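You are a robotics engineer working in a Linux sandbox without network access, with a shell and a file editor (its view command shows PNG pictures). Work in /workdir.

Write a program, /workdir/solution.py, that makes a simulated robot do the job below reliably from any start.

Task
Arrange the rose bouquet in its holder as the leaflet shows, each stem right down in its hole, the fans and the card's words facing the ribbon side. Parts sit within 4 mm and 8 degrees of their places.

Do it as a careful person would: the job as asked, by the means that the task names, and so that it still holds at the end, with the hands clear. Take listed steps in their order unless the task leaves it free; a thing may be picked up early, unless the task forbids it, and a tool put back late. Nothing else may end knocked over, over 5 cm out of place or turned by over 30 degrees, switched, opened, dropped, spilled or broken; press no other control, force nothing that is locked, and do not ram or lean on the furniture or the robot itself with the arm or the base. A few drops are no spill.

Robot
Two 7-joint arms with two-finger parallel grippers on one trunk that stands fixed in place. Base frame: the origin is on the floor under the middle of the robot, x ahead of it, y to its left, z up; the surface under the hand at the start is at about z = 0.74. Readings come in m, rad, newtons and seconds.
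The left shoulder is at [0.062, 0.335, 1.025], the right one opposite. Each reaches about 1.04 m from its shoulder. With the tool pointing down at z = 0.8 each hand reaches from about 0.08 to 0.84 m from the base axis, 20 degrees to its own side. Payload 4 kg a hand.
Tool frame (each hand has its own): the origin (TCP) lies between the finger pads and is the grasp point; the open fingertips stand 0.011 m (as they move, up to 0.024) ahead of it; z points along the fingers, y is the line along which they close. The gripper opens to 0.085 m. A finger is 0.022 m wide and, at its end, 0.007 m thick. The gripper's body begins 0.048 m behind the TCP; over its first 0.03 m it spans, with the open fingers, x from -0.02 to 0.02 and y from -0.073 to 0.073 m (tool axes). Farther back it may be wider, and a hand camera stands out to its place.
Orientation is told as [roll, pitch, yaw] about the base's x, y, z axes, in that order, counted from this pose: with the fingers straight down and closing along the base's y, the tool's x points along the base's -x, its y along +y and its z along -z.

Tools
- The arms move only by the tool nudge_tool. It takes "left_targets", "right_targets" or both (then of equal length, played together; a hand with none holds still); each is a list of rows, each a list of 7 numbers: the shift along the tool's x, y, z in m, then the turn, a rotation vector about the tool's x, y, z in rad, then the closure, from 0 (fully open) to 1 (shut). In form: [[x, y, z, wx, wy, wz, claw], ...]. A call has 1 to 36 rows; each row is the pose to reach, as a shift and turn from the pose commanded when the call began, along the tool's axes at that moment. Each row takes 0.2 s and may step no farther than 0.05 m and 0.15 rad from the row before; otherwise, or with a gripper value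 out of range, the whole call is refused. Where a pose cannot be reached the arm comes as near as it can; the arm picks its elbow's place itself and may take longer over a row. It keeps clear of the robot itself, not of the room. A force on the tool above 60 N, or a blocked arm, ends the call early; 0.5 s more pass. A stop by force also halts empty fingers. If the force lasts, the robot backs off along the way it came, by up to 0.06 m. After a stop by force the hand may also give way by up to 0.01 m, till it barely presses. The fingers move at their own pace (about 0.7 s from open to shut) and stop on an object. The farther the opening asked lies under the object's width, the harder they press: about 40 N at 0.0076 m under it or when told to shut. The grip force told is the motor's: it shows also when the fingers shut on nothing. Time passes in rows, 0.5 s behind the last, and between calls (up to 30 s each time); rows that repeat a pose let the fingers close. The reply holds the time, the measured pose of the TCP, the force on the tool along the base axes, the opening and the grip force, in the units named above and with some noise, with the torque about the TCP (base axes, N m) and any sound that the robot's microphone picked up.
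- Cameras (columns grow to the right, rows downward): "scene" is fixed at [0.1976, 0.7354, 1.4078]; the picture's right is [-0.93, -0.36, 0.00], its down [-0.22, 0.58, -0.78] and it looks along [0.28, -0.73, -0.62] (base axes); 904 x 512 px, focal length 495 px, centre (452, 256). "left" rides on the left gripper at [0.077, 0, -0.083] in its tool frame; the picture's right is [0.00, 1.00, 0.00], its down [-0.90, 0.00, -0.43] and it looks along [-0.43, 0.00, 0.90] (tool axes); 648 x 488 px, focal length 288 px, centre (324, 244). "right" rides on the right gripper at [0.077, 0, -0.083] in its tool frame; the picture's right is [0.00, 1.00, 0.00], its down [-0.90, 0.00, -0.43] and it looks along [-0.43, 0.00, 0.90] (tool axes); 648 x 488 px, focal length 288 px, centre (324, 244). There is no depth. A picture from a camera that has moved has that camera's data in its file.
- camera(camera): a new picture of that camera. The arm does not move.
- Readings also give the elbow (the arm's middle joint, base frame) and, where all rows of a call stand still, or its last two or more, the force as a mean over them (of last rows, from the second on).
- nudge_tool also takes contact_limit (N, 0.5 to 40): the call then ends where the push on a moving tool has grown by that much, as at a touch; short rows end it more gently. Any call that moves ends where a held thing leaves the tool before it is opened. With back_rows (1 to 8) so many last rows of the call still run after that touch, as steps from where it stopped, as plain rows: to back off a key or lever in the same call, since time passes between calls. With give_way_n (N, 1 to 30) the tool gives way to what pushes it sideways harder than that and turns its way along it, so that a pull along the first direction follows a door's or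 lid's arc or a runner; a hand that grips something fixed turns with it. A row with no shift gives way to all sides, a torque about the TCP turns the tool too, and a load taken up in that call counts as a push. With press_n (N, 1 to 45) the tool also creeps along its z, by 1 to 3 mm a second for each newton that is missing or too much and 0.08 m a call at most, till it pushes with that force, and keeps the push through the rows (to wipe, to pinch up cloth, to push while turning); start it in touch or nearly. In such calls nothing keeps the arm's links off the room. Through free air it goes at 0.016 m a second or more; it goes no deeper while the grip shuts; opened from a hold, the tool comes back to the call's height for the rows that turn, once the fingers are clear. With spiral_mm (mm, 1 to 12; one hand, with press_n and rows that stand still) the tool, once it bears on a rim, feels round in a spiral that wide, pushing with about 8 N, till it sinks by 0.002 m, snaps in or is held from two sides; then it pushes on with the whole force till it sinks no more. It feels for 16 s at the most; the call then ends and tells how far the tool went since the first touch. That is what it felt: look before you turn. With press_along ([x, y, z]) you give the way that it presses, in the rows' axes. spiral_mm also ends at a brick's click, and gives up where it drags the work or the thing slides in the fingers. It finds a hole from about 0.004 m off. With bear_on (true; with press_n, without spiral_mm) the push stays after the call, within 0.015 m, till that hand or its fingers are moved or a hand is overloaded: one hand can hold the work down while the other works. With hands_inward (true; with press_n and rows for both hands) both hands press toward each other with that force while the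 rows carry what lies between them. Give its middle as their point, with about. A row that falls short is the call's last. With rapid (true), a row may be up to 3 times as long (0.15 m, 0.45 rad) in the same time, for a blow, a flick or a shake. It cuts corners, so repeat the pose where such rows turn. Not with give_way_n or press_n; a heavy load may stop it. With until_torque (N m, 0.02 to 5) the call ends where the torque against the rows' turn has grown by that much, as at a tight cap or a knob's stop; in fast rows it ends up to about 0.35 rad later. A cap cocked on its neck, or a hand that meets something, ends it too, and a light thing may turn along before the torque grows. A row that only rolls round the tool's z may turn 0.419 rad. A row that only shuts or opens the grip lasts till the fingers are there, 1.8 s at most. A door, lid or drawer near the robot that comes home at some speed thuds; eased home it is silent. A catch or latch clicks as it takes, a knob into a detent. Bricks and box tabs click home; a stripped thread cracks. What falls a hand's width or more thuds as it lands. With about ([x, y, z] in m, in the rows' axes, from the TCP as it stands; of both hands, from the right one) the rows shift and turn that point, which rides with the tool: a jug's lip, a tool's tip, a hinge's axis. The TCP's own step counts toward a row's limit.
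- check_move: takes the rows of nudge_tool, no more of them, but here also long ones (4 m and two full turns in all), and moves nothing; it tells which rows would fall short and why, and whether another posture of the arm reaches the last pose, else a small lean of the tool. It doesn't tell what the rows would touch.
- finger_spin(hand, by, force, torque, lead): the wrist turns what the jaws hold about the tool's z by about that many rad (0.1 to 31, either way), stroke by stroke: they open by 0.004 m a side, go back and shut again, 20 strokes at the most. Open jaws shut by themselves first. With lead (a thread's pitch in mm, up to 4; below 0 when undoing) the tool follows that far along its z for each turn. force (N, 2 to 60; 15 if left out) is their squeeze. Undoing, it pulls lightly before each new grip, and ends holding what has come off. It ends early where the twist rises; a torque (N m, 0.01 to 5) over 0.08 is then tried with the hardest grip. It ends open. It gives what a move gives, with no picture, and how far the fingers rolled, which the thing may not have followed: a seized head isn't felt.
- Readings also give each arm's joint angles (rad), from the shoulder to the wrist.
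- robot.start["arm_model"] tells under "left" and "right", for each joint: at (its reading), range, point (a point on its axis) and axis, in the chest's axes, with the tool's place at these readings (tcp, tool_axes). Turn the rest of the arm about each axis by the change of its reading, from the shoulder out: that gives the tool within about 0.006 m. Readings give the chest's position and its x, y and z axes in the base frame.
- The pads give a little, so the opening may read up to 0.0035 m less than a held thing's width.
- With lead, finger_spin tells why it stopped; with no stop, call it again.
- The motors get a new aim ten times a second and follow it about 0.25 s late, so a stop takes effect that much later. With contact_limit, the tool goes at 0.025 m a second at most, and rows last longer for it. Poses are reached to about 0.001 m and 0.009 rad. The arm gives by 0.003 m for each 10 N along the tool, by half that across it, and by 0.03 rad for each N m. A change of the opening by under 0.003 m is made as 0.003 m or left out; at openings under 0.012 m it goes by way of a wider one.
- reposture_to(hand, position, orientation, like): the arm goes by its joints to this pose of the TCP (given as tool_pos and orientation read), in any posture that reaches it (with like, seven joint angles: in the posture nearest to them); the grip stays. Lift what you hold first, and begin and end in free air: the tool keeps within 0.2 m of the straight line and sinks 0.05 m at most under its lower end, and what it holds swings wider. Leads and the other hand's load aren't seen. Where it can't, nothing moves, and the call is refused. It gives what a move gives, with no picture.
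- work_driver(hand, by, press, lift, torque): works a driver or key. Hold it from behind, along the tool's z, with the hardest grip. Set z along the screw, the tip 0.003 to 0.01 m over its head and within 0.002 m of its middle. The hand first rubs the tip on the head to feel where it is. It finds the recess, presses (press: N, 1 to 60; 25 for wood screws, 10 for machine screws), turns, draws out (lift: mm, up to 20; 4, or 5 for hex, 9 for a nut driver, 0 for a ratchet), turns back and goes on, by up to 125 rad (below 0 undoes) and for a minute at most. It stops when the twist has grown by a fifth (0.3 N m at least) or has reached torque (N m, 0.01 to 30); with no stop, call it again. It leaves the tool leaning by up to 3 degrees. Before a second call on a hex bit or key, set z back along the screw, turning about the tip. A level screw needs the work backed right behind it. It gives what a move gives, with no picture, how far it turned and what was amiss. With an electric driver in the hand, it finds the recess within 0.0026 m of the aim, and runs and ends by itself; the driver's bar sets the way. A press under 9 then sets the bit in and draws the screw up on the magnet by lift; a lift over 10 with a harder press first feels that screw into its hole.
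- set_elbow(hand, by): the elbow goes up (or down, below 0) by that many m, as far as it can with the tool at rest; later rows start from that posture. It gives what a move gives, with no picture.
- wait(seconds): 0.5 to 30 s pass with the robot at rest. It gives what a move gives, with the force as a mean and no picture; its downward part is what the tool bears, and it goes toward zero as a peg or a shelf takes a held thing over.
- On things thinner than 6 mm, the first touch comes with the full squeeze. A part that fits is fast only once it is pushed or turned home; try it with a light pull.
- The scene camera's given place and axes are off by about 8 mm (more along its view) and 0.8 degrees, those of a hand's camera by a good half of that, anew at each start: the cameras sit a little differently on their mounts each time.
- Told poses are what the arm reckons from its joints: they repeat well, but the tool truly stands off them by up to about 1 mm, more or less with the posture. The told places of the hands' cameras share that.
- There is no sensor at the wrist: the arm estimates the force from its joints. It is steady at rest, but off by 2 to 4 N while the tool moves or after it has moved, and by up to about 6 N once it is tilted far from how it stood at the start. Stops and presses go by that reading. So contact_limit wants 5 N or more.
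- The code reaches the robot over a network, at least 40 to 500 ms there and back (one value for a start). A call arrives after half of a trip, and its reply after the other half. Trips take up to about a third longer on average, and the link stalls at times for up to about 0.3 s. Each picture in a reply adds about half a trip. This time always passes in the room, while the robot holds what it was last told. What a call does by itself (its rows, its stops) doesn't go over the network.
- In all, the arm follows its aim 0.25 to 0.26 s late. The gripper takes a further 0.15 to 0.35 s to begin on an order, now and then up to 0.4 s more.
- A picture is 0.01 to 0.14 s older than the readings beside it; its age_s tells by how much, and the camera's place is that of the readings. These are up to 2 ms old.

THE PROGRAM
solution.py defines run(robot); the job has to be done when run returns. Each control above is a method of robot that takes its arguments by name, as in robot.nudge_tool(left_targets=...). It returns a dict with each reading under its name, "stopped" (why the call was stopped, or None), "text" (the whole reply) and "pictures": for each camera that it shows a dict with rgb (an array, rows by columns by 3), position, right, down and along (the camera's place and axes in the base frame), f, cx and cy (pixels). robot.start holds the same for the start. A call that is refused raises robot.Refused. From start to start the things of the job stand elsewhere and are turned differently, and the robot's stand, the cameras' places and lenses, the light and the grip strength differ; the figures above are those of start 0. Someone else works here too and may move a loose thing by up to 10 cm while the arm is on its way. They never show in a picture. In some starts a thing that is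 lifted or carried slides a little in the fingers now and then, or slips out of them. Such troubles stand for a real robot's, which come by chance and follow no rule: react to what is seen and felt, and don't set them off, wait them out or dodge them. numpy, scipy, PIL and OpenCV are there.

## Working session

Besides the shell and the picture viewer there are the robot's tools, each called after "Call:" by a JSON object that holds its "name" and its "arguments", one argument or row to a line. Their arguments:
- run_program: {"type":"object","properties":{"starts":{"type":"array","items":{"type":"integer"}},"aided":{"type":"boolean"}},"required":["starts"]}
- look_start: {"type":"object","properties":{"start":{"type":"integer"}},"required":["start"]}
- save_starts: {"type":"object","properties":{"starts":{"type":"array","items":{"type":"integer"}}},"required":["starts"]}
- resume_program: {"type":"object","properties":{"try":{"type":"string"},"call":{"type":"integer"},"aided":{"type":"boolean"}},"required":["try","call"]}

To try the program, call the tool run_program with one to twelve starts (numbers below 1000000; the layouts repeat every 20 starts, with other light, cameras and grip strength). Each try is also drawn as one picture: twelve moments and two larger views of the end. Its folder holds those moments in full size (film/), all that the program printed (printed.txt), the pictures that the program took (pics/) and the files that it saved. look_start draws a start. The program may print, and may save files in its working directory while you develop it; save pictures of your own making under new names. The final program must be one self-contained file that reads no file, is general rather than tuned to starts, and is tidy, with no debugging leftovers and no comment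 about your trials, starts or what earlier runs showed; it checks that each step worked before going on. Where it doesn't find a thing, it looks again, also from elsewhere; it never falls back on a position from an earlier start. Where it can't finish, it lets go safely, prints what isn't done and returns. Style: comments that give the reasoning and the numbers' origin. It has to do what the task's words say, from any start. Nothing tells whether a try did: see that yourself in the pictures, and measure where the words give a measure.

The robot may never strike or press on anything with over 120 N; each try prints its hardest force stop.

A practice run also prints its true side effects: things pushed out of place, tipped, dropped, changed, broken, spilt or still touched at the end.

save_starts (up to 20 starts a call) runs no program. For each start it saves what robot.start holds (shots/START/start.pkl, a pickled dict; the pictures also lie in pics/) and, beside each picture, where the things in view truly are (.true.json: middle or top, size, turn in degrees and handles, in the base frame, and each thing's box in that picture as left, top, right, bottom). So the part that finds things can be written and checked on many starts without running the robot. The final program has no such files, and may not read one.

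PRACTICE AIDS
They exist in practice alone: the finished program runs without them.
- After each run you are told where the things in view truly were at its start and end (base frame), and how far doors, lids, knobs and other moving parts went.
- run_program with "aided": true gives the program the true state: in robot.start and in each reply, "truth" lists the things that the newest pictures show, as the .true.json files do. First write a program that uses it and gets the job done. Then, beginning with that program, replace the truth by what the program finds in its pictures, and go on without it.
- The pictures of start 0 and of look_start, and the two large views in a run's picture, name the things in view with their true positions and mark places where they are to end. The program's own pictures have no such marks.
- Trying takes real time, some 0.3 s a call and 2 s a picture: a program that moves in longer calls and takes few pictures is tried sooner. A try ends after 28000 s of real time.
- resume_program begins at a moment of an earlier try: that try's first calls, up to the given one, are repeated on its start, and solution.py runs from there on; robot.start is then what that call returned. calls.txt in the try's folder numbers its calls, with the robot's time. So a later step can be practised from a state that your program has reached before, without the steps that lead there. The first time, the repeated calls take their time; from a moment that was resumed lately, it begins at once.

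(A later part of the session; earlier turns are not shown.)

```bash
cd /workdir && cat src/d_things.py
```

```text
# ----------------------------------------------------------------------------------------------
# The things of the job. Their sizes were measured in close pictures from the hands' cameras.
# ----------------------------------------------------------------------------------------------

TABLE, BOARD = 0.740, 0.748          # the table's top, and that of the boards that the parts come on


def lattice(x, y, z):
    return np.stack(np.meshgrid(x, y, z, indexing="ij"), -1).reshape(-1, 3)


def sleeve(radius, low, high, rings, around=6):
    """Points that wind round the z axis."""
    angles = np.arange(rings * around) * (2 * np.pi / around + 0.1)
    return np.column_stack([radius * np.cos(angles), radius * np.sin(angles), np.linspace(low, high, len(angles))])


def outline(corners, spacing):
    """Points along the closed line through these corners."""
    corners = np.asarray(corners, float)
    return np.vstack([np.linspace(a, b, int(length(b - a) / spacing) + 1, endpoint=False)
                      for a, b in zip(corners, np.roll(corners, -1, 0))])


@dataclass(eq=False)
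class Grip:
    """A way to hold a part."""
    place: np.ndarray      # the tool's pose in the part's frame
    width: float           # the part's width there
    cost: float
    final: bool            # whether the part can be set into the holder with it

    @property
    def opening(self):
        """5 mm to spare on each side covers the error of a close look."""
        return np.clip(self.width + 0.010, 0.016, FULL_OPENING)

    @property
    def release(self):
        """Fingers that let go are centred on the part and need less room."""
        return np.clip(self.width + 0.006, 0.013, FULL_OPENING)


def grips(height, width, slants, reaches, final, flips=(0,), cost=0.0):
    """Grips across the part's y at a point of its z. The tool comes from above, slanted about that y
    by so many degrees, and the fingertips reach so far past the point; the first reach is the best."""
    found = []
    for slant, (rank, reach), flip in itertools.product(slants, enumerate(reaches), flips):
        axes = turn(flip * Z) @ turn(slant * DEG * Y) @ TOOL_AT_REST
        place = pose(height * Z + axes[:, 2] * (reach - fingertip(width)), axes)
        found.append(Grip(place, width, cost + 0.4 * rank + final * abs(slant) / 50, final))
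    return found


def stick_grips(height, slants):
    """For the card or a fan that lies flat. A corner of each pad goes down to the table beside the
    stick, at this height. Only a hand that slants toward the top can stand it up."""
    found = []
    for slant in both_ways(*slants):
        rise, run = np.sin(abs(slant) * DEG), np.cos(slant * DEG)
        reach = (STEM / 2 - 0.011 * abs(run)) / rise
        found += grips(height + reach * run - 0.011 * rise * np.sign(run), STEM, [slant], [reach], False, (np.pi / 2, -np.pi / 2))
    return found


def sheet_grips(heights, asides, width):
    """By the faces, from above, at each height with its slants. The first height is the best: the deeper the
    grip, the farther the sheet can slide before it is lost. Off its middle the fingers may get past a sprig."""
    return [replace(grip, place=shifted(grip.place, aside * X)) for rank, (height, slants) in enumerate(heights.items())
            for aside in asides for grip in grips(height, width, both_ways(*slants), (0.011,), True, (0, np.pi), 0.8 * rank + 40 * abs(aside))]


def both_ways(*slants):
    return sorted({sign * slant for slant in slants for sign in (-1, 1)})


@dataclass(eq=False)
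class Bed:
    """A way to put a part down on a spot of the table whose x points at the shoulder."""
    release: np.ndarray    # its pose when the fingers open
    rest: np.ndarray       # and when it has settled
    cost: float


@dataclass(eq=False)
class Mark:
    """Points of a thing that have a colour; with a weight below zero, points that don't have it."""
    colour: str
    weight: float
    points: np.ndarray
    flat: bool = False     # they lie on a sheet across the thing's y


@dataclass(eq=False)
class Kind:
    """A sort of thing, in its own frame."""
    name: str
    solids: list           # the room that it takes
    marks: list            # its looks
    colours: set           # all the colours that it may show
    middle: np.ndarray     # the point that a fit turns it about
    grips: list = ()
    turns: tuple = (0,)    # the turns about its z that leave it the same
    size: float = 0.0      # its length along z
    bare: float = 0.0      # how much of that is bare stem
    beds: list = ()
    sure: float = 0.35     # the score that tells it from what only looks like it


@dataclass(eq=False)
class Thing:
    kind: Kind
    place: np.ndarray
    score: float = 1.0     # how well the last pictures of it agreed, from -1 to 1
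    standing: bool = False  # whether its stem is in a hole
    laid: int = 0          # how often the robot has laid it down

    @property
    def middle(self):
        return carry(self.place, self.kind.middle)

    @property
    def certain(self):
        return self.score > self.kind.sure

    @property
    def axis(self):
        return self.place[:3, 2]

    def solids(self, place=None):
        return [solid.at(self.place if place is None else place) for solid in self.kind.solids]


# Whatever has a stem has its origin at the stem's tip and its z along the stem. The card and the
# fans face along their -y.
ALL_ROUND = tuple(np.arange(24) * 15 * DEG)
STEM = 0.0047


def flower_beds(size, thickness, lying):
    """For a flower that lies with its axis so many degrees off the upright. The wrist comes at it best
    if its head points 70 degrees beside the shoulder. Where the hand is in the way, one end is set
    down and the other falls."""
    def on_table(tilt):
        axes = turn(tilt * DEG * Y)
        lowest = min(-STEM / 2, 0.8 * size * axes[2, 2] - thickness / 2 * axes[0, 2], size * axes[2, 2] - thickness / 3)
        return pose([-size / 2, 0, -lowest], axes)

    return [Bed(spun(aside * DEG) @ on_table(lying + off), spun(aside * DEG) @ on_table(lying), abs(abs(aside) - 70) / 60 + abs(off) / 15)
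            for aside in both_ways(20, 45, 70, 95) for off in (0, -20, -45, 20)]


def rose(colour):
    head = np.vstack([sleeve(radius, s, s, 1, 9) @ turn(100 * s * Z) for s, radius in
                      ((0.080, 0.011), (0.086, 0.0155), (0.093, 0.0175), (0.100, 0.018), (0.106, 0.0145), (0.094, 0.007))])
    return Kind(f"{colour} rose",
                [Solid.rod(0.0025, 0, 0.047), Solid.rod(0.015, 0.047, 0.076), Solid.rod(0.0205, 0.076, 0.108)],
                [Mark(colour, 1, head), Mark("green", 1, sleeve(0, 0.003, 0.05, 3)), Mark("green", 0.5, sleeve(0.006, 0.054, 0.070, 2)),
                 Mark("green", 0.3, sleeve(0, 0.002, 0.009, 1, 3)), Mark("green", -0.3, sleeve(0, -0.010, -0.003, 1, 3))],
                {colour, "green", "sage"}, 0.094 * Z, turns=ALL_ROUND, size=0.108, bare=0.045,
                beds=flower_beds(0.108, 0.041, 80),
                grips=grips(0.094, 0.041, both_ways(0, 15, 30, 40, 50, 60), (0.014, 0.009, 0.004), True)
                + grips(0.094, 0.041, both_ways(75, 90, 110, 130), (0.012, 0.007), False)
                + grips(0.030, STEM, both_ways(90, 103), (0.006, 0.004), False, cost=0.5)
                + grips(0.022, STEM, both_ways(60, 77, 120, 135, 150), (0.005, 0.001), False, cost=0.5))


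RED, PINK, WHITE = ROSES = rose("red"), rose("pink"), rose("white")

EUCALYPTUS = Kind("eucalyptus sprig", [Solid.rod(0.0025, 0, 0.064), Solid.rod(0.015, 0.064, 0.158)],
                  [Mark("green", 1, sleeve(0, 0.04, 0.153, 6)), Mark("green", 0.5, sleeve(0, 0.003, 0.04, 2)),
                   Mark("sage", 1, sleeve(0.005, 0.066, 0.154, 8)), Mark("green", -0.3, sleeve(0.011, 0.005, 0.055, 3)),
                   Mark("green", -0.2, np.outer([-0.010, -0.007, -0.004, 0.163, 0.166, 0.169], Z))],
                  {"green", "sage"}, 0.110 * Z, turns=ALL_ROUND, size=0.158, bare=0.064,
                  beds=flower_beds(0.158, 0.030, 92),
                  # Its round leaves hold well only in pads that run along them, so it is rather taken by the stem.
                  grips=grips(0.136, 0.029, [0], (0.011,), True)
                  + grips(0.045, STEM, both_ways(62, 70, 78), (0.006,), True, cost=-0.4)
                  + grips(0.035, STEM, both_ways(45, 53), (0.005,), True, cost=0.5)
                  + grips(0.136, 0.031, both_ways(15), (0.011,), True, cost=1)
                  + grips(0.136, 0.033, both_ways(30, 45, 60), (0.011,), True, cost=6)
                  + [grip for height in (0.02, 0.045) for grip in grips(height, STEM, both_ways(65, 90, 115), (0.006, 0.003), False, cost=0.3)]
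                  + [grip for height in (0.085, 0.11, 0.13) for grip in grips(height, 0.034, both_ways(65, 90, 115), (0.012, 0.008), False, cost=2.5)])

# The card and the fans can be laid flat only when they are held by the stick. Else, as a last resort,
# they are let go with their tips on the table.
SHEET_BEDS = [Bed(place, place, abs(abs(aside) - 60) / 60) for aside in both_ways(0, 30, 60, 90) for face in (-90, 90)
              for place in [spun(aside * DEG) @ pose([-0.085, 0, 0.003], turn(90 * DEG * Y)) @ spun(face * DEG)]]
SHEET_BEDS += [Bed(spun(aside), spun(aside), 8) for aside in np.arange(4) * np.pi / 2]

# The card is blank between its words and the line that frames them.
CARD_MARGIN = [[x, 0, z] for x, z in ((-0.0225, 0.1255), (0.0225, 0.1255), (0.0225, 0.1545), (-0.0225, 0.1545))]
CARD = Kind("card", [Solid.rod(0.0025, 0, 0.12), Solid.box((-0.028, 0.028), (-0.002, 0.002), (0.12, 0.16))],
            [Mark("white", 1, outline(CARD_MARGIN, 0.005), True), Mark("gold", 0.5, sleeve(0, 0.025, 0.115, 3)),
             Mark("gold", -0.5, lattice([-0.007, 0.007], 0, np.linspace(0.025, 0.11, 9)))],
            {"white", "gold", "pink", "crimson"}, 0.14 * Z, size=0.160, bare=0.12, beds=SHEET_BEDS,
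            grips=sheet_grips({0.138: (0, 15, 30, 45), 0.147: (0, 15, 30, 45, 60)}, [0], 0.002)
            + stick_grips(0.05, (50, 60, 68, 85, 110)) + stick_grips(0.1, (50, 68, 85, 110, 130)))


def fan_points(radii, angles):
    """Points on the fan's leaf, which spreads from 43 mm up its stick."""
    radii, angles = (grid.ravel() for grid in np.meshgrid(radii, np.multiply(angles, DEG)))
    return np.column_stack([radii * np.sin(angles), 0 * radii, 0.043 + radii * np.cos(angles)])


FAN = Kind("fan", [Solid.rod(0.0025, 0, 0.05)] + [Solid.box((-half, half), (-0.004, 0.004), z) for half, z in
                                                  ((0.018, (0.043, 0.085)), (0.038, (0.085, 0.13)), (0.060, (0.13, 0.19)))],
           [Mark("crimson", 1, fan_points(np.linspace(0.015, 0.13, 8), [-20, -10, 0, 10, 20]), True),
            Mark("gold", 0.7, fan_points([0.143], np.linspace(-22, 22, 15)), True)],
           {"crimson", "gold", "red", "pink"}, 0.13 * Z, size=0.190, bare=0.043, sure=0.6, beds=SHEET_BEDS,
           grips=sheet_grips({0.149: (0, 15), 0.161: (0, 15, 30), 0.174: (0, 15, 30, 45)}, both_ways(0, 0.015), 0.004)
           + stick_grips(0.039, (50, 60, 68, 85)) + stick_grips(0.018, (110, 130)))
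SHEETS = CARD, FAN


def strip(name, height):
    """A foam strip: its origin is in the middle of its top, its x along it.

    To set it in, the fingers take only its top 14 mm, since the strip in the next bay is no more than
    20 mm lower. One that has toppled is taken by another face and stood on its end, where the
    fingers can get at its top.
    """
    middle, half = -height / 2 * Z, np.array([0.104, 0.022, height / 2])
    section = lattice(0, [-0.02, 0.02], [-0.002, 0.002 - height])
    edges = [np.linspace(-0.102 * X, 0.102 * X, 18) + corner for corner in section]
    edges += [outline(section[[0, 1, 3, 2]], 0.012) + end * X for end in (-0.102, 0.102)]
    found = []
    for quarter, slant, along in itertools.product(range(4), both_ways(0, 15, 30, 45, 60), both_ways(0, 0.02, 0.04, 0.06, 0.085)):
        if slant * along > 0 if abs(slant) >= 45 else quarter == 0:     # a hand that slants far leans outward
            face = pose(middle + along * X, turn(quarter * np.pi / 2 * X))
            depths = np.array([0.022] if quarter else [0.014, 0.011])
            reaches = (depths - 0.011 * np.sin(abs(slant) * DEG)) / np.cos(slant * DEG)
            for grip in grips(half[2 - quarter % 2], 2 * half[1 + quarter % 2], [slant], reaches, quarter == 0):
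                cost = 15 * abs(along) if grip.final else 2 + 15 * abs(abs(along) - 0.06)
                found.append(replace(grip, place=face @ grip.place, cost=grip.cost + cost))
    upright = [(spun(yaw * DEG) @ pose(height * Z), 0) for yaw in range(0, 180, 30)]
    on_end = [(spun(aside * DEG) @ pose(0.104 * Z - middle[2] * X, turn(90 * DEG * Y)), 1.5) for aside in both_ways(0, 35, 70, 105)]
    return Kind(name, [Solid(pose(middle), half)], [Mark("green", 1, np.vstack(edges))], {"green", "sage"}, 0 * Z,
                turns=(0, np.pi), size=height, sure=0.6, grips=found,
                beds=[Bed(place, place, cost) for place, cost in upright + on_end])


LOW, MEDIUM, TALL = STRIPS = strip("low strip", 0.044), strip("medium strip", 0.064), strip("tall strip", 0.084)
STRIP_HOLES = {LOW: [-0.052, 0, 0.052], MEDIUM: [-0.078, -0.026, 0.026, 0.078], TALL: [-0.090, -0.046, 0, 0.046, 0.090]}

# The holder's origin is on the table under its middle; the ribbon is on its -y side. Its sides
# slope up from the low front to the high back, behind which the fans' sockets stand.
HOLDER_FLOOR = 0.006
BAYS = {LOW: -0.057, MEDIUM: -0.008, TALL: 0.041}
STRIP_DEPTHS = {LOW: 0.037, MEDIUM: 0.050, TALL: 0.064}      # how far the rim rises beside each bay
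SOCKETS = np.array([[-0.066, 0.075, 0.070], [0.066, 0.075, 0.070]])


def holder_rim(out, down=0.0):
    """Points this far outside the inner edge of the holder's gold rim."""
    x, front, back = 0.1045 + out, -0.0792 - out, 0.0632 + out
    return outline([[-x, front, 0.0305], [x, front, 0.0305], [x, back, 0.0685], [-x, back, 0.0685]], 0.012) - down * Z


HOLDER = Kind("holder",
              [Solid.box((-0.1085, 0.1085), y, (0, top)) for y, top in (((-0.088, -0.079), 0.032), ((0.063, 0.068), 0.070))]
              + [Solid.box((side * 0.1045, side * 0.1085), y, (0, top)) for side in (-1, 1) for y, top in
                 (((-0.080, -0.033), 0.043), ((-0.033, 0.016), 0.056), ((0.016, 0.064), 0.069))]
              + [Solid.rod(0.008, socket * [1, 1, 0.3], socket) for socket in SOCKETS]
              + [Solid.box((-0.1085, 0.1085), (-0.08, 0.064), (0, HOLDER_FLOOR))],
              [Mark("crimson", 1, holder_rim(-0.0014)), Mark("crimson", -1, holder_rim(0.0014)), Mark("gold", 0.4, holder_rim(0.0018)),
               Mark("crimson", 0.4, holder_rim(-0.003, 0.012)), Mark("crimson", -0.3, holder_rim(0.008, -0.003)),
               Mark("gold", 0.1, np.vstack([sleeve(0.0055, 0, 0, 1) + socket for socket in SOCKETS]))],
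              {"crimson", "gold", "red", "pink", "white"}, 0.04 * Z)

# The rack's origin is on the table under its middle; its four rails run along its y. The stems
# go through the rails and stand on the board.
RAIL_X = np.array([-0.11625, -0.03875, 0.03875, 0.11625])
RACK_HOLES = lattice(RAIL_X, [-0.078, 0, 0.078], BOARD - TABLE)
RACK = Kind("rack", [Solid.box((x - 0.012, x + 0.012), (-0.09, 0.09), (0, 0.030)) for x in RAIL_X]
            + [Solid.box((-0.145, 0.145), (-0.112, 0.112), (0, BOARD - TABLE))],
            [Mark("pine", 1, lattice(np.add.outer(RAIL_X, [-0.009, 0.009]).ravel(), np.linspace(-0.087, 0.087, 9), 0.030)),
             Mark("pine", -1, lattice(np.linspace(-0.0775, 0.0775, 3), np.linspace(-0.1, 0.1, 7), 0.008)),
             Mark("pine", 0.3, lattice(RAIL_X, [-0.086, 0.086], 0.030)), Mark("pine", -0.3, lattice(RAIL_X, [-0.098, 0.098], 0.030))], set(), 0 * Z)

# The block that a fan stands in at first, in that fan's frame.
FAN_STAND = Solid.box((-0.016, 0.016), (-0.016, 0.016), (-0.008, 0.029))

# The leaflet's origin is in the middle of its lower edge; it leans back along its x by 30 degrees.
LEAFLET_FACE = pose(axes=turn(30 * DEG * Y))
LEAFLET = Kind("leaflet", [Solid.box((0, 0.004), (-0.212, 0.212), (0, 0.307)).at(LEAFLET_FACE),
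                           Solid.box((0, 0.197), (-0.212, 0.212), (0, 0.004))],
               [Mark("wood", sign, carry(LEAFLET_FACE, points)) for sign, gap in ((-1, -0.004), (1, 0.005)) for points in
                (lattice(0, np.linspace(-0.2, 0.2, 20), 0) - gap * np.array([0.5, 0, 0.9]),
                 lattice(0, [-0.21 - gap, 0.21 + gap], np.linspace(0.005, 0.15, 10)))],
               {"white", "green", "sage", "red", "pink", "crimson", "gold"}, 0 * Z)
# Its lowest row of panels, against which parts may lean, is blank but for two pictures.
LEAFLET_PRINT = [Solid.box((0, 0.001), y, z).at(LEAFLET_FACE) for y, z in
                 (((-0.212, 0.212), (0.098, 0.307)), ((0.066, 0.139), (0.012, 0.092)), ((-0.149, -0.053), (0.012, 0.084)))]

# The table's origin is its near right corner. Walls stand behind it and on its right; from a hand's
# height up they are taken as 30 mm nearer, for the sake of the arm's bulging joints. Its top is taken
# to go on beyond its free edges, so that no hand gets under it.
TABLE_DEPTH, TABLE_WIDTH = 0.825, 1.55
WALLS = [wall for nearer, up in ((0, -0.2), (0.03, 0.11)) for wall in
         (Solid.box((TABLE_DEPTH - nearer, 1.5), (-1, 2), (up, 2)), Solid.box((-1, 1.5), (-1, 0.01 + nearer), (up, 2)))]
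TABLE_TOP = Kind("table", [Solid.box((-0.2, TABLE_DEPTH), (0, TABLE_WIDTH + 0.2), (-0.2, 0))] + WALLS,
                 [Mark("wood", np.sign(inside), points) for inside in (0.008, -0.008) for points in
                  (lattice(inside, np.linspace(0.05, 1.2, 20), 0), lattice(np.linspace(0.05, 0.6, 20), inside, 0))],
                 set(), 0.6 * Y)


# ----------------------------------------------------------------------------------------------
# The leaflet's arrangement
# ----------------------------------------------------------------------------------------------

@dataclass(eq=False)
class Slot:
    """The place of one part in the holder."""
    step: int
    name: str
    kind: Kind
    mouth: np.ndarray      # in the holder's frame: a hole's mouth, or the middle of a strip's top
    depth: float = 0.0     # of the hole
    foam: "Slot" = None    # the slot of the strip that the hole is in
    part: Thing = None
    in_rack: bool = False  # a hole of the rack, in the rack's frame, for a part that is in the way


FOAM_DEPTH, SOCKET_DEPTH, RACK_DEPTH = 0.036, 0.030, 0.022      # as felt with a stem


def arrangement():
    """The slots in the leaflet's order. Within its step for the back row the roses come first: the
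    hand could not reach down to them beside the taller sprigs."""
    tops = {kind: np.array([0, BAYS[kind], HOLDER_FLOOR + kind.size]) for kind in STRIPS}
    slots = [Slot(step, kind.name, kind, tops[kind]) for step, kind in enumerate(STRIPS)]
    rows = {LOW: ("front", [(3, PINK), (3, WHITE), (3, PINK)]),
            MEDIUM: ("middle", [(4, RED), (4, WHITE), (4, WHITE), (4, RED)]),
            TALL: ("back", [(6, EUCALYPTUS), (5, RED), (7, CARD), (5, RED), (6, EUCALYPTUS)])}
    for foam, (row, parts) in rows.items():
        for number, (x, (step, kind)) in enumerate(zip(STRIP_HOLES[foam], parts), 1):
            slots.append(Slot(step, f"{kind.name} in hole {number} of the {row} row", kind, tops[foam] + x * X,
                              FOAM_DEPTH, slots[STRIPS.index(foam)]))
    slots += [Slot(8, f"fan in socket {number}", FAN, socket, SOCKET_DEPTH) for number, socket in enumerate(SOCKETS, 1)]
    return sorted(slots, key=lambda slot: slot.step)
```

```bash
cd /workdir && cat src/h_plan.py
```

```text
# ----------------------------------------------------------------------------------------------
# Choosing the part, the arm and the grip
# ----------------------------------------------------------------------------------------------

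APPROACH = 0.06       # the fingers come and go along their own line over this distance
HOVER = 0.03          # a part begins its way down this far over what stands round its place
EASY = 1.2            # a plan of this cost is taken without a search for a better one
GROPE = 0.004         # so much lower than it is seen, the ground under a lying part may be felt for
ENTERED = 0.015       # a stem that is this deep is in its hole, and not just in the rim
SLACKS = 0, 0.004, 0.009
DETOUR = 2.5          # the cost of laying a flower down and gripping it anew


@dataclass(eq=False)
class Visit:
    """The tool's pose at a thing, with the straight ways to it and away from it."""
    tool: np.ndarray
    way_in: np.ndarray     # from that pose to where the way in begins
    way_out: np.ndarray
    posture: np.ndarray    # where the way in begins
    opening: float
    cost: float


@dataclass(eq=False)
class Plan:
    arm: Arm
    part: Thing
    grip: Grip
    pick: Visit
    slot: Slot             # None if the part is only to be laid down where it can be gripped better
    cost: float


def cheapest(plans):
    return min(filter(None, plans), key=lambda plan: plan.cost, default=None)


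def skin_gaps(skins, tools, solids, enough):
    return np.min([clearance(carry(tools, skin), solids, enough) for skin in skins], 0)


def assess(arm, tools, way_in, way_out, opening, solids):
    """What it costs to visit each of these poses, and the postures to begin with. Poses that are out
    of reach, or that leave too little room, cost infinitely much."""
    costs, postures = np.zeros(len(tools)), np.zeros((len(tools), 7))
    ways = [np.broadcast_to(way, (len(tools), 3)) for way in (way_in, way_out)]
    wrists = carry(tools, -0.31 * Z)
    chosen = np.flatnonzero((tools[:, 2, 2] < -0.15) & (length(wrists - arm.shoulder) < 0.74))
    near = [solid for solid in solids if len(chosen) and solid.distance(tools[chosen, :3, 3]).min() < 0.42]
    # The fingers need 1 mm and would like 6; the hand, farther from what was looked at, 5 and 15.
    for skins, least, ample in ((finger_skins(opening), 0.001, 0.006), (HAND_SKINS, 0.005, 0.015)):
        gaps = np.full(len(tools), ample)
        for shift in [0 * ways[0]] + [share * way for way in ways for share in (0.15, 0.4, 0.7, 1)]:
            if len(chosen):
                gaps[chosen] = np.minimum(gaps[chosen], skin_gaps(skins, shifted(tools, shift)[chosen], near, ample))
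                chosen = chosen[gaps[chosen] > least]
        costs += 1.5 * ((ample - gaps) / (ample - least)) ** 2
    if len(chosen):
        postures[chosen], reached = arm.solve(shifted(tools, ways[0])[chosen])
        chosen = chosen[reached]
    angles = postures.copy()
    for shift in (0 * ways[0], ways[1]):
        if len(chosen):
            ends, reached = arm.converge(shifted(tools, shift)[chosen], angles[chosen], 10)
            room = clearance(arm.link_points(ends), solids, 0.1) - LINK_RADIUS
            sound = reached & (room > 0.01) & (np.abs(ends - angles[chosen]).max(1) < 0.7)
            angles[chosen] = ends
            # A wrist that is nearly straight, or an elbow, makes the joints race in a straight move.
            costs[chosen] += ramp(np.abs(ends[:, 5]), 0.5, 0.15) + 0.3 * ramp(ends[:, 3], 0.7, 0.4)
            chosen = chosen[sound]
    costs += 0.1 * np.abs(postures[:, 4]) + 0.03 * np.abs(postures[:, 6]) + 0.5 * (postures[:, 5] < 0)
    return np.where(np.isin(np.arange(len(tools)), chosen), costs, np.inf), postures


def best_visits(arm, grips, tools, way_in, way_out, openings, solids, surcharge=0.0):
    """The best visit with each grip, of its row of tool poses. A way of None leads along the fingers."""
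    visits = {}
    ways = [-APPROACH * tools[..., :3, 2] if way is None else np.broadcast_to(way, tools.shape[:2] + (3,))
            for way in (way_in, way_out)]
    for opening in sorted(set(openings)):
        rows = np.flatnonzero(np.equal(openings, opening))
        costs, postures = assess(arm, tools[rows].reshape(-1, 4, 4), *(way[rows].reshape(-1, 3) for way in ways), opening, solids)
        costs = costs.reshape(len(rows), -1) + np.broadcast_to(surcharge, tools.shape[:2])[rows]
        for row, cost, posture in zip(rows, costs, postures.reshape(len(rows), -1, 7)):
            best = np.argmin(cost)
            if np.isfinite(cost[best]):
                visits[grips[row]] = Visit(tools[row, best], ways[0][row, best], ways[1][row, best], posture[best], opening, cost[best])
    return visits


def way_up(part, firm, yielding):
    """The shift that takes the part out from among its neighbours, and a cost for brushing them. From
    under something it is drawn out along its own length."""
    if part.standing or part.kind in STRIPS:
        return 0.07 * Z, 0.0
    shifts = 0.07 * unit([Z + lean * heading(azimuth) for lean in (0, 0.5, 1) for azimuth in np.arange(8) * np.pi / 4])
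    shifts = np.vstack([shifts, np.outer([-0.1, 0.1], unit(part.axis * [1, 1, 0])) + 0.015 * Z])
    skin = np.vstack([solid.skin(0.006) for solid in part.solids()])
    points = skin + shifts[:, None, None] * np.linspace(0.15, 1, 12)[:, None, None]
    firm = [solid.grown(0.004) for solid in firm if solid.distance(skin).min() > -0.004 and solid.skin(1)[:, 2].max() > BOARD + 0.03]
    onward = points[:, -1:] + np.outer(np.linspace(0, 0.1, 12), Z)[:, None]
    costs = (100 * (0.003 - clearance(points, yielding, 0.003)).mean(1) + 4 * length(shifts[:, :2])
             - 500 * (clearance(points, firm, 0) + clearance(onward, firm, 0)).mean(1))
    return shifts[np.argmin(costs)], costs.min()


class Planner:
    def __init__(self, cell):
        self.cell, self.scene = cell, cell.scene
        self.failures = []     # tool poses at which a pick came to nothing
        self.slack = 0.0       # by how much the hand may nudge other parts aside; the other margins shrink with it

    def obstacles(self, part=None):
        """The solids round a part: the firm ones, and those that yield, since they lie loose or have play in their holes."""
        others = [other for other in self.scene.parts() if other is not part and other.kind not in STRIPS]
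        return self.scene.solids(part, *others), [solid.grown(-self.slack) for other in others for solid in other.solids()]

    def picks(self, arm, part, grips):
        firm, yielding = self.obstacles(part)
        lift, brush = way_up(part, firm, yielding)
        if not part.standing and part.kind not in STRIPS:
            # The fingers may go down until they feel what the part lies on, which may not be known.
            firm = [solid.at(pose(-GROPE * Z)) if solid.skin(1)[:, 2].max() < BOARD + 0.001 else solid for solid in firm]
            lowest = min(solid.skin(0.01)[:, 2].min() for solid in part.solids())
            firm.append(Solid.rod(0.03, [*part.middle[:2], TABLE - 0.01], [*part.middle[:2], lowest - GROPE]))
            firm = [solid.grown(-self.slack / 3) if solid.skin(1)[:, 2].max() > BOARD else solid for solid in firm]
        solids = firm + yielding
        tools = part.place @ spun(np.array(part.kind.turns)) @ np.array([grip.place for grip in grips])[:, None]
        surcharge = np.full(tools.shape[:2], brush)
        for failure in self.failures:
            alike = np.einsum("...ij,ij->...", tools[..., :3, 1:3], failure[:3, 1:3]) / 2
            surcharge += ramp(alike, 0.85, 1) * (length(tools[..., :3, 3] - failure[:3, 3]) < 0.015)
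        return best_visits(arm, grips, tools, None, lift, [grip.opening - 0.4 * self.slack for grip in grips], solids, surcharge)

    def seats(self, arm, slot, grips, holds, hover):
        """Visits to a slot, for the part held in these ways."""
        goal, solids = self.scene.goal(slot), sum(self.obstacles(), [])
        turns = np.arange(12) * np.pi / 6 if slot.in_rack else np.array(slot.kind.turns)
        tools = goal @ spun(turns) @ inverse(np.array(holds))[:, None]
        surcharge = 0.0
        if slot.depth:        # a stem that is held low down is let go before it is home
            fingers = carry(tools, lattice([-0.011, 0.011], 0, fingertip(0)))[..., 2].min(-1)
            early = np.maximum(goal[2, 3] + slot.depth + 0.004 - fingers, 0)
            tools, surcharge = shifted(tools, early[..., None] * Z), np.where(early < slot.depth - ENTERED, 0, np.inf)
        lowest = goal[2, 3] - (0 if slot.depth else slot.kind.size)
        tops = [part.place[2, 3] + part.kind.size - 10 * self.slack for part in self.scene.parts()
                if part.kind in ROSES and part.standing and length(part.middle - goal[:3, 3]) < 0.2]
        rise = max(tops + [TABLE + 0.075, lowest + slot.depth]) + hover - self.slack - lowest
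        return best_visits(arm, grips, tools, rise * Z, None, [grip.release for grip in grips], solids, surcharge)

    def prospects(self, arm, slot):
        """The same for each grip that may be taken, with some reach to spare: no part sits just as planned."""
        grips = [grip for grip in slot.kind.grips if grip.final or slot.in_rack]
        return self.seats(arm, slot, grips, [inverse(grip.place) for grip in grips], HOVER + 0.01)

    def seat(self, arm, slot):
        """The visit to a slot with the load as it is held, or None."""
        for self.slack in SLACKS:
            visit = self.seats(arm, slot, [arm.grip], [arm.hold], HOVER).get(arm.grip)
            if visit:
                break
        self.slack = 0.0
        return visit

    def nearer_first(self, point, arms=None):
        return sorted(arms or (self.cell.left, self.cell.right), key=lambda arm: length(arm.shoulder - point))

    def plans(self, parts, slots, arms=None):
        """For each of the parts the best way to take it straight to one of the slots, or None."""
        seats = {}
        for part in parts:
            options = []
            for arm in self.nearer_first(part.middle, arms) if slots else ():
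                picks = self.picks(arm, part, [grip for grip in part.kind.grips if grip.final or slots[0].in_rack])
                for slot in [slot for slot in slots if picks and slot.kind is part.kind]:
                    if (arm, slot) not in seats:
                        seats[arm, slot] = self.prospects(arm, slot)
                    # A row is best filled from its middle, so that one side is always free.
                    options += [Plan(arm, part, grip, picks[grip], slot, grip.cost + picks[grip].cost + seat.cost + 5 * abs(slot.mouth[0]))
                                for grip, seat in seats[arm, slot].items() if grip in picks]
                if options and cheapest(options).cost < EASY:
                    break
            yield cheapest(options)

    def direct(self, parts, slots, arms=None):
        """The best of these plans, or None."""
        best = None
        for plan in self.plans(parts, slots, arms):
            best = cheapest([best, plan])
            if best and best.cost < EASY:
                break
        return best

    def beds(self, arm, kind, grip, hold, near):
        """Visits that put a part down on the open table, each with the pose that it then lies in."""
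        table, holder = self.scene.table, self.scene.holder
        spots = carry(table.place, lattice(np.arange(0.11, 0.6, 0.03), np.arange(0.16, 1.4, 0.03), 0))
        things = self.scene.solids(table) + table.solids()[1:] + [Solid.rod(0.17, *carry(holder.place, np.outer([0, 0.1], Z)))]
        rooms = clearance(spots[:, None] + 0.06 * Z, things, 0.15)
        costs = length(spots - near) + 2 * np.abs(length((spots - arm.shoulder)[:, :2]) - 0.5) - 8 * rooms
        solids, skins = self.scene.solids(), [solid.skin(0.02) for solid in kind.solids]
        for _ in range(5):
            spot = spots[np.argmin(costs)]
            costs[length(spots - spot) < 0.08] = np.inf
            place = pose(spot) @ spun(np.arctan2(*(arm.shoulder - spot)[1::-1]))
            releases, rests = (place @ np.array([getattr(bed, name) for bed in kind.beds]) for name in ("release", "rest"))
            gaps = skin_gaps(skins, rests, things, 0.04)
            surcharge = [bed.cost for bed in kind.beds] + np.where(gaps > 0.01, 2 * ramp(gaps, 0.04, 0.01), np.inf)
            tools = shifted(releases[:, None] @ spun(np.array(kind.turns)) @ inverse(hold), 0.002 * Z)
            visits = best_visits(arm, range(len(tools)), tools, 0.05 * Z, None, [grip.release] * len(tools), solids, surcharge[:, None])
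            for number in sorted(visits, key=lambda number: visits[number].cost)[:3]:
                yield visits[number], Thing(kind, rests[number])

    def bed(self, arm, near):
        """The best of these for the load: one from which it can go straight to its slot, or a sheet to the rack."""
        best = np.inf, None, None
        for visit, part in self.beds(arm, arm.load.kind, arm.grip, arm.hold, near):
            onward = self.direct([part], (self.scene.parking if part.kind in SHEETS else self.scene.next_slots)(part.kind))
            best = min(best, (visit.cost + (onward.cost if onward else 10), visit, part), key=lambda option: option[0])
            if best[0] < DETOUR + 1:
                break
        return best[1:]

    def parking(self, part):
        """The holes of the rack in which a part could be stood, to be gripped anew. For a flower they must lead on."""
        holes = self.scene.parking(part.kind) if part.kind.bare else []
        if part.kind in SHEETS:
            return holes
        onward = self.plans([Thing(part.kind, self.scene.goal(hole), standing=True) for hole in holes], self.scene.next_slots(part.kind))
        return [hole for hole, plan in zip(holes, onward) if plan and plan.cost < DETOUR + 1]

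    def laying(self, part, arms):
        """The best way to lay a part on the open table, or None."""
        plans = [Plan(arm, part, grip, pick, None, grip.cost + pick.cost + 2 * rank)
                 for rank, arm in enumerate(self.nearer_first(part.middle - 0.1 * Y, arms))
                 for grip, pick in self.picks(arm, part, part.kind.grips).items()]
        best = None
        # A flower that is held from its top can't be laid flat.
        for plan in sorted(plans, key=lambda plan: plan.cost + 2 * (part.kind not in STRIPS and abs(plan.grip.place[2, 2]) > 0.8))[:8]:
            if not best or plan.cost < best.cost - 0.5:
                visit, _ = next(self.beds(plan.arm, part.kind, plan.grip, inverse(plan.grip.place), part.middle), (None, None))
                if visit and (not best or plan.cost + visit.cost < best.cost):
                    best = replace(plan, cost=plan.cost + visit.cost)
        return best

    def detour(self, part, arms):
        """The best way to move a part to where it can be gripped better, or is out of the way; or None.
        The rack is for what stands already, can't be laid down, or has been laid down to no avail. It is
        also the only place where a fallen sheet can be gripped by its faces again."""
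        if part.kind in SHEETS:
            plan = self.direct([part], self.parking(part), arms) or (None if part.standing else self.laying(part, arms))
        else:
            plan = self.laying(part, arms)
            if part.laid or part.standing or not plan:
                plan = plan and replace(plan, cost=plan.cost + DETOUR * part.laid + part.standing)
                plan = cheapest([plan, self.direct([part], self.parking(part), arms)])
        return plan and replace(plan, cost=plan.cost + DETOUR * (1 + part.laid))

    def choose(self, parts, slots, arms=None):
        """The next move toward filling one of the slots with one of the parts, or None."""
        def gap(other):
            return clearance(np.vstack([solid.skin(0.02) for part in parts for solid in part.solids()])[None], other.solids(), 1)[0]

        plan = None
        for self.slack in SLACKS if parts else ():
            plan = self.direct(sorted(parts, key=lambda part: not part.standing), slots, arms)
            if not plan and not any(self.prospects(arm, slot) for arm in self.nearer_first(parts[0].middle) for slot in slots):
                continue       # the slots are hemmed in, and no detour of a part would change that
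            if not plan or plan.cost > DETOUR + 1:
                plan = cheapest([plan] + [self.detour(part, arms) for part in parts])
            if not plan:
                # None of them can be gripped, so what is nearest to them is taken away.
                others = [other for other in self.scene.loose if other not in parts and other.laid < 2 and gap(other) < 0.08]
                plan = next(filter(None, (self.detour(other, arms) for other in sorted(others, key=gap))), None)
            if plan:
                break
        self.slack = 0.0
        return plan

    def station(self, arm, watcher, raised):
        """Where to show the load to the other hand's camera, with nothing between them: four tool poses
        a quarter turn apart, the posture for the first of them, and the watcher's posture."""
        kind, side, solids = arm.load.kind, np.sign(arm.shoulder[1]), self.scene.solids()
        load = np.vstack([solid.skin(0.02) for solid in arm.load.solids(arm.hold)])
        swept = [Solid.rod(length(load[:, :2]).max() + 0.02, 0, load[:, 2].max()), Solid.rod(0.09, -0.08, 0.02), Solid.rod(0.125, -0.17, -0.08)]
        swept_skin = np.vstack([solid.skin(0.03) for solid in swept])
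        # Well in from the table's edge, which a part that slips out should not roll over.
        edge = self.scene.table.place[0, 3]
        ahead = max(edge + 0.13, 0.38) + np.arange(0, 0.22, 0.03)
        raised += 0.06 * (kind is FAN)      # its pale stick must not be seen against the table
        heights = TABLE + 0.13 + raised + load[:, 2].max() + np.arange(0, 0.16, 0.025)
        spots = pose(lattice(ahead, side * np.arange(0.1, 0.45, 0.05), heights), TOOL_AT_REST)
        spots = spots[clearance(carry(spots, swept_skin), solids, 0.03) > 0.02]
        costs = 3 * spots[:, 2, 3] + 2 * np.maximum(edge + 0.3 - spots[:, 0, 3], 0) + length(spots[:, :2, 3] - [0.5, 0.25 * side]) / 2
        for spot in spots[np.argsort(costs)[::7][:40]]:
            tip, target = (carry(spot, carry(arm.hold, along * Z)[2] * Z) for along in (0, min(kind.bare / 2, 0.04)))
            azimuth = np.arctan2(*(watcher.shoulder + 0.2 * X - target)[1::-1])
            blocked = solids + [solid.at(spot) for solid in swept + HAND_SOLIDS[-1:]]
            lookout = self.cell.viewpoint(watcher, target, azimuth, 2 * DEG, 0.25, blocked)
            if lookout is None:
                continue
            # Seen end on, a slanting stem would hide behind its head: it is shown at 45 degrees to the sight line.
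            eye = carry(watcher.forward(lookout)[0][0], CAMERA_PLACE)
            sight = unit((eye - target) * [1, 1, 0])
            wide = length(arm.hold[:2, 3]) + 0.03
            stems = tip + lattice(np.linspace(-wide, wide, 7), 0, [-0.015, 0.01, 0.04]) @ frame(Z, np.cross(Z, sight)).T
            if any(solid.grown(0.005).hides(eye, stems).any() for solid in solids):
                continue
            places = shifted(spot, np.outer([-0.024, -0.008, 0.008, 0.024], np.cross(Z, sight)))
            postures = arm.converge(places, self.cell.resting_posture(arm), 30)[0]
            postures[:, 6] = np.sign(arm.angles[6] or 1) * np.array([3, 1, -1, -3]) * np.pi / 4
            facing = arm.forward(postures[0])[0][0, :3, 0]
            offset = np.arctan2(np.cross(sight, facing)[2], sight @ facing) % (np.pi / 2) - np.pi / 4
            postures[:, 6] += np.clip(offset, -0.4, 0.4) * -np.sign(arm.forward(postures[0])[2][0, 6, 2])
            tools = arm.forward(postures)[0]
            if (length(tools[:, :3, 3] - places[:, :3, 3]) < 0.002).all():
                return tools, postures[0], lookout
        raise Setback(f"no place to look at the {kind.name} in the hand")
```

```bash
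cd /workdir && cat src/i_hands.py src/j_job.py
```

```text
# ----------------------------------------------------------------------------------------------
# Handling one part
# ----------------------------------------------------------------------------------------------

HOME = 0.005           # a part that is stopped this near the bottom has reached it
GIVE = 0.012           # the arm and the pads give by so much before a touch is felt
CREEP = 0.0012         # per row: a stop comes 0.25 s late, and each further mm pushes with 3 N more


def ring(radius, count):
    return [radius * heading(2 * np.pi * n / count) for n in range(count)]


class Hands:
    def __init__(self, cell, planner):
        self.cell, self.scene, self.planner = cell, cell.scene, planner

    def check_load(self, arm):
        if not arm.holds_something():
            raise Surprise(f"the {arm.load.kind.name} is no longer in the {arm.side} hand")

    def feel(self, arm, goal, last=0.012):
        """Goes straight to a pose, slowly over the last stretch, and stops at a touch. Returns how far short it ends."""
        way = arm.tool[:3, 3] - goal[:3, 3]
        stopped = length(way) > last + 0.002 and arm.glide(shifted(goal, last * unit(way)), 0.004, contact_limit=TOUCH)
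        stopped = stopped or arm.glide(goal, 1.5 * CREEP, contact_limit=TOUCH)
        return length(arm.tool[:3, 3] - goal[:3, 3]) if stopped else 0.0

    def pick(self, plan):
        arm, part, grip, visit = plan.arm, plan.part, plan.grip, plan.pick
        arm.set_opening(visit.opening)
        self.cell.begin(arm, visit)
        arm.glide(shifted(visit.tool, visit.way_in))
        present = self.scene.still_there(part, self.cell.snap(arm))
        part.score = 0         # whatever happens from here on may shift it
        if not present:
            raise Setback(f"the {part.kind.name} is no longer where it was seen")
        short, fault = self.feel(arm, visit.tool), "the fingers met something on their way to"
        if short < GROPE + 0.001:
            arm.glide(shifted(arm.tool, unit(visit.way_in) * 0.001 * (short > 0)))
            arm.set_opening(0)
            # Foam gives by half, and so do the leaves of a sprig.
            held = arm.holds_something() and 0.35 * grip.width < arm.width < grip.width + 0.004
            fault = None if held else f"the fingers shut to {arm.width * 1000:.0f} mm on"
        if fault:
            arm.set_opening(visit.opening)
            arm.glide(shifted(arm.tool, visit.way_in), 0.01)
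            self.planner.failures.append(visit.tool)
            raise Setback(f"{fault} the {part.kind.name}")
        self.scene.loose.remove(part)
        arm.load, arm.grip, arm.hold = part, grip, inverse(grip.place)
        arm.glide(shifted(arm.tool, visit.way_out), 0.005)
        self.check_load(arm)

    def gauge_strip(self, arm):
        view = self.cell.snap(arm)
        view.told = inverse(arm.tool) @ view.told
        found = find_held_strip(view, arm.load.kind, inverse(arm.grip.place))
        if not found.certain:
            raise Setback(f"the holes of the {arm.load.kind.name} are not to be seen in the hand")
        arm.hold = found.place

    def gauge_stem(self, arm, raised):
        """Measures how the stem sits in the fingers.

        The other hand's camera stands still while the wrist spins in quarter turns, so its own error
        cancels. The hand steps aside each time: the stem is what differs between the pictures.
        """
        kind, watcher = arm.load.kind, self.cell.other(arm)
        tools, posture, lookout = self.planner.station(arm, watcher, raised)
        self.cell.travel(arm, posture)
        self.cell.travel(watcher, lookout, make_way=False)
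        views = []
        for tool in tools:
            arm.glide(tool)
            self.check_load(arm)
            view = self.cell.snap(watcher)
            view.told = inverse(arm.tool) @ view.told
            views.append(view)
        contrast = 0.27 if kind is FAN else 0.45      # a fan's stick is of pale wood
        found = Survey(views, change_evidence(views, contrast)).find_held(kind, arm.hold, arm.grip)
        if not found.certain:
            raise Setback(f"the stem of the {kind.name} is not to be seen in the hand")
        arm.hold = found.place

    def let_go(self, arm, visit):
        part, arm.load = arm.load, None
        arm.set_opening(visit.opening)
        arm.glide(shifted(arm.tool, visit.way_out), 0.006)
        return part

    def sink(self, arm, slot, down, early):
        """Lowers the load from just over its slot until the bottom is felt, or to so far short of it.
        Returns False if it has met the rim instead."""
        def held_up(goal, above, stride, limit):
            return arm.glide(shifted(down, goal * Z), stride, contact_limit=limit) and (arm.tool - down)[2, 3] > above

        # Foam is soft: a stem that has missed its hole may sink 23 mm into it before a touch is felt.
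        inside = max(early, slot.depth - (0.024 if slot.foam else ENTERED)) if slot.depth else HOME
        if held_up(inside, inside, CREEP, TOUCH):
            return False
        if not early and held_up(-GIVE, HOME, 1.5 * CREEP, TOUCH + 1):      # it rubs in its hole
            held_up(-GIVE, HOME, CREEP, 2 * TOUCH)
        return True

    def seat(self, arm, slot, visit):
        """Sets the load into its slot. Where it meets the rim, it is lifted and tried a little aside:
        sliding it over the foam would turn it in the fingers."""
        base = self.scene.base(slot)
        self.cell.begin(arm, visit)
        self.check_load(arm)
        if self.scene.follow(Survey([self.cell.snap(arm)]), base):
            raise Setback(f"the {base.kind.name} is no longer where it was seen")
        planned = visit.tool @ arm.hold
        place = pose(self.scene.goal(slot)[:3, 3], planned[:3, :3])
        early = round((planned - place)[2, 3], 3)
        over = ((slot.depth or STRIP_DEPTHS[slot.kind]) + 0.007) * Z
        for number, aside in enumerate([0 * Z] + (ring(0.003, 6) if slot.depth else ring(0.0015, 4))):
            if not slot.depth:
                self.gauge_strip(arm)
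            down = shifted(place @ inverse(arm.hold), aside)
            if not number and self.feel(arm, shifted(down, over), 0) > 0.005:
                break
            arm.glide(shifted(down, over))
            entered = self.sink(arm, slot, down, early)
            self.check_load(arm)
            if entered:
                arm.glide(shifted(arm.tool, 0.001 * Z))
                return replace(self.let_go(arm, visit), place=place, standing=True, score=1.0)
            arm.glide(shifted(arm.tool, (over - (arm.tool - down)[:3, 3]) * Z), 0.004)
        arm.glide(shifted(visit.tool, visit.way_in), 0.005)
        raise Setback(f"the {slot.name} did not go down")

    def lay_down(self, arm, near):
        visit, lying = self.planner.bed(arm, near)
        if not visit:
            raise Setback(f"no place to lay the {arm.load.kind.name} down")
        self.cell.begin(arm, visit)
        self.check_load(arm)
        self.feel(arm, shifted(visit.tool, -0.002 * Z), 0.02)
        return replace(lying, laid=self.let_go(arm, visit).laid)


# ----------------------------------------------------------------------------------------------
# The job
# ----------------------------------------------------------------------------------------------

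MOST_STEPS = 160       # the job takes 36 if each part can go straight to its slot
MOST_SETBACKS = 40
MOST_SURVEYS = 24
MOST_ATTEMPTS = 4      # at a slot, with one grip
FAULTS = Setback, LookupError, ValueError, cv2.error      # the last three from a fit that has nothing to go by
# Where the right and the left camera aim in a survey: first at the middles of the table's halves,
# then, while something is missing, toward its near, far and left parts.
SURVEY_AIMS = [[(0.49, -0.28), (0.46, 0.24)], [(0.40, -0.12), (0.44, 0.46)], [(0.58, -0.36), (0.56, 0.10)]]


@dataclass
class Errand:
    """What is to become of the part in the hand."""
    slot: Slot
    origin: np.ndarray
    attempts: int = 0


class Job:
    def __init__(self, robot):
        self.cell = Cell(robot)
        self.scene, self.planner = self.cell.scene, Planner(self.cell)
        self.hands = Hands(self.cell, self.planner)
        self.arms = self.cell.right, self.cell.left
        self.surveys = 0
        self.survey_due = True
        self.errand = None
        self.measured = None       # the arm that has measured the holder or the rack since it was last touched, and which

    def loaded(self):
        return next((arm for arm in self.arms if arm.load), None)

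    def survey_table(self):
        """Pictures of the whole table, from other sides each time, until all parts are accounted for."""
        for aims in SURVEY_AIMS:
            views, phase = [], 0.2 + 0.4 * self.surveys
            self.surveys += 1
            for arm, aim in zip(self.arms, aims):
                views += self.cell.look(arm, overview(np.r_[aim, TABLE + 0.04], phase))
                if not self.scene.holder:
                    calibrate(arm, [view for view in views if view.arm is arm])
                    balance(arm, [view for view in views if view.arm is arm])
            self.scene.find_furniture(views)
            self.scene.take_stock(self.scene.survey(views), list(self.scene.loose))
            if not self.scene.missing():
                break
        self.survey_due, self.measured = False, None

    def inspect(self, arm, slot, slope=73 * DEG, count=3):
        """Measures a slot with the camera of the arm that will fill it, and checks what is in the holder."""
        base = self.scene.base(slot)
        for _ in range(3):
            target = carry(base.place, slot.mouth * (1 if slot.in_rack else [0.6, 0.5, 1]))
            survey = Survey(self.cell.look(arm, self.cell.round_about(arm, target, slope, 0.24, count)))
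            if not self.scene.follow(survey, base):
                break
        self.measured = arm, base
        if slot.in_rack:
            self.scene.put(base, survey.by_empty_holes(base.place))
            return
        seen = self.scene.measure_holes(survey)
        for filled in self.scene.slots:
            if filled.part and self.scene.check_slot(survey, filled, seen) is False:
                self.scene.loose.append(replace(filled.part, score=0))
                filled.part = None
                raise Surprise(f"the {filled.name} is not to be seen in its place")

    def look_closely(self, arm, part):
        """Returns the parts that this look has found, or found again."""
        count, slope = (3, 62 * DEG) if part.standing else (4, 60 * DEG)
        target = part.middle if part.standing else carry(part.place, part.kind.middle * 0.7)
        views = self.cell.look(arm, self.cell.round_about(arm, target, slope, 0.25, count))
        survey = self.scene.survey(views)
        if length(self.scene.rack.middle - target) < 0.2:
            self.scene.follow(survey, self.scene.rack)
        near = [other for other in self.scene.loose if length(other.middle - part.middle) < 0.12]
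        self.scene.take_stock(survey, near, {other.kind for other in near})
        return [other for other in self.scene.loose if other.certain and length(other.middle - part.middle) < 0.12]

    def next_plan(self):
        """A plan whose part, and whose slot, the acting arm has just seen for itself; None if all slots are filled."""
        seen, plan = {}, None
        for _ in range(10):
            slots = self.scene.next_slots()
            if not slots:
                return None
            parts = [part for part in self.scene.loose if any(slot.kind is part.kind for slot in slots)]
            doubted = next((part for part in parts if not part.certain and part not in seen), None)
            if doubted:
                arm = self.planner.nearer_first(doubted.middle)[0]
                seen |= {doubted: None} | dict.fromkeys(self.look_closely(arm, doubted), arm)
                continue
            parts = [part for part in parts if part.certain]
            # The arm that has looked keeps the task, unless its look has shown that to be much harder.
            again = plan and self.planner.choose([part for part in parts if seen.get(part) is plan.arm] or parts, slots, [plan.arm])
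            plan = again if again and again.cost < plan.cost + 1.5 else self.planner.choose(parts, slots)
            if not plan:
                raise Surprise(f"no part for the {slots[0].name} " + ("can be gripped" if parts else "is to be seen"))
            if plan.slot and self.measured != (plan.arm, self.scene.base(plan.slot)):
                self.inspect(plan.arm, plan.slot)
            elif seen.get(plan.part) is plan.arm:
                return plan
            seen |= dict.fromkeys(self.look_closely(plan.arm, plan.part), plan.arm)
        raise Surprise("the parts don't look the same from one look to the next")

    def take_next(self):
        plan = self.next_plan()
        if plan:
            self.errand = Errand(plan.slot, plan.part.middle)
            self.hands.pick(plan)

    def deliver(self, arm):
        """Brings the load to its slot. If that keeps failing it is put aside, to be gripped anew."""
        errand = self.errand
        self.hands.check_load(arm)
        if errand.slot and errand.attempts >= MOST_ATTEMPTS:
            holes = [] if errand.slot.in_rack else self.planner.parking(arm.load)
            errand.slot, errand.attempts = next((hole for hole in holes if self.planner.seat(arm, hole)), None), 0
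        errand.attempts += 1
        slot = errand.slot
        if not slot:
            part = self.hands.lay_down(arm, errand.origin)
        else:
            if self.measured != (arm, self.scene.base(slot)):
                self.inspect(arm, slot)
            if not slot.depth:
                self.hands.gauge_strip(arm)
            elif arm.grip.final or arm.grip.width > STEM:
                self.hands.gauge_stem(arm, 0.04 * (errand.attempts - 1))
            visit = self.planner.seat(arm, slot)
            if not visit:
                errand.attempts = MOST_ATTEMPTS
                raise Setback(f"the {slot.name} can't be set in as it is held")
            self.measured = None
            part = self.hands.seat(arm, slot, visit)
        if slot in self.scene.slots:
            slot.part = part
        else:
            self.scene.loose.append(replace(part, laid=part.laid + 1))

    def step(self):
        """Does the next thing that is due. Returns False once a last look has found all parts in their slots."""
        if self.loaded():
            self.deliver(self.loaded())
        elif self.survey_due:
            if not self.surveys:
                self.cell.unfold()
            self.survey_table()
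        elif self.scene.open_slots():
            self.take_next()
        else:
            self.inspect(self.planner.nearer_first(self.scene.holder.middle)[0], self.scene.slots[1], 58 * DEG, 4)
            return False
        return True

    def take_note(self, fault):
        print(f"Setback: {fault}")
        self.survey_due |= type(fault) is not Setback
        if self.loaded() and not self.loaded().holds_something():
            self.loaded().load, self.survey_due = None, True

    def finish(self):
        """Puts down what is still held, draws both arms back and tells what is left."""
        for arm in self.arms:
            try:
                if arm.load:
                    self.scene.loose.append(self.hands.lay_down(arm, self.errand.origin))
                self.cell.rest(arm)
            except FAULTS as fault:
                self.take_note(fault)
        for slot in self.scene.open_slots():
            print(f"Not done: the {slot.name}")

    def do(self):
        setbacks = 0
        for _ in range(MOST_STEPS):
            try:
                if setbacks >= MOST_SETBACKS or self.surveys > MOST_SURVEYS or not self.step():
                    break
            except FAULTS as fault:
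                setbacks += 1
                self.take_note(fault)
        self.finish()


def run(robot):
    Job(robot).do()
```

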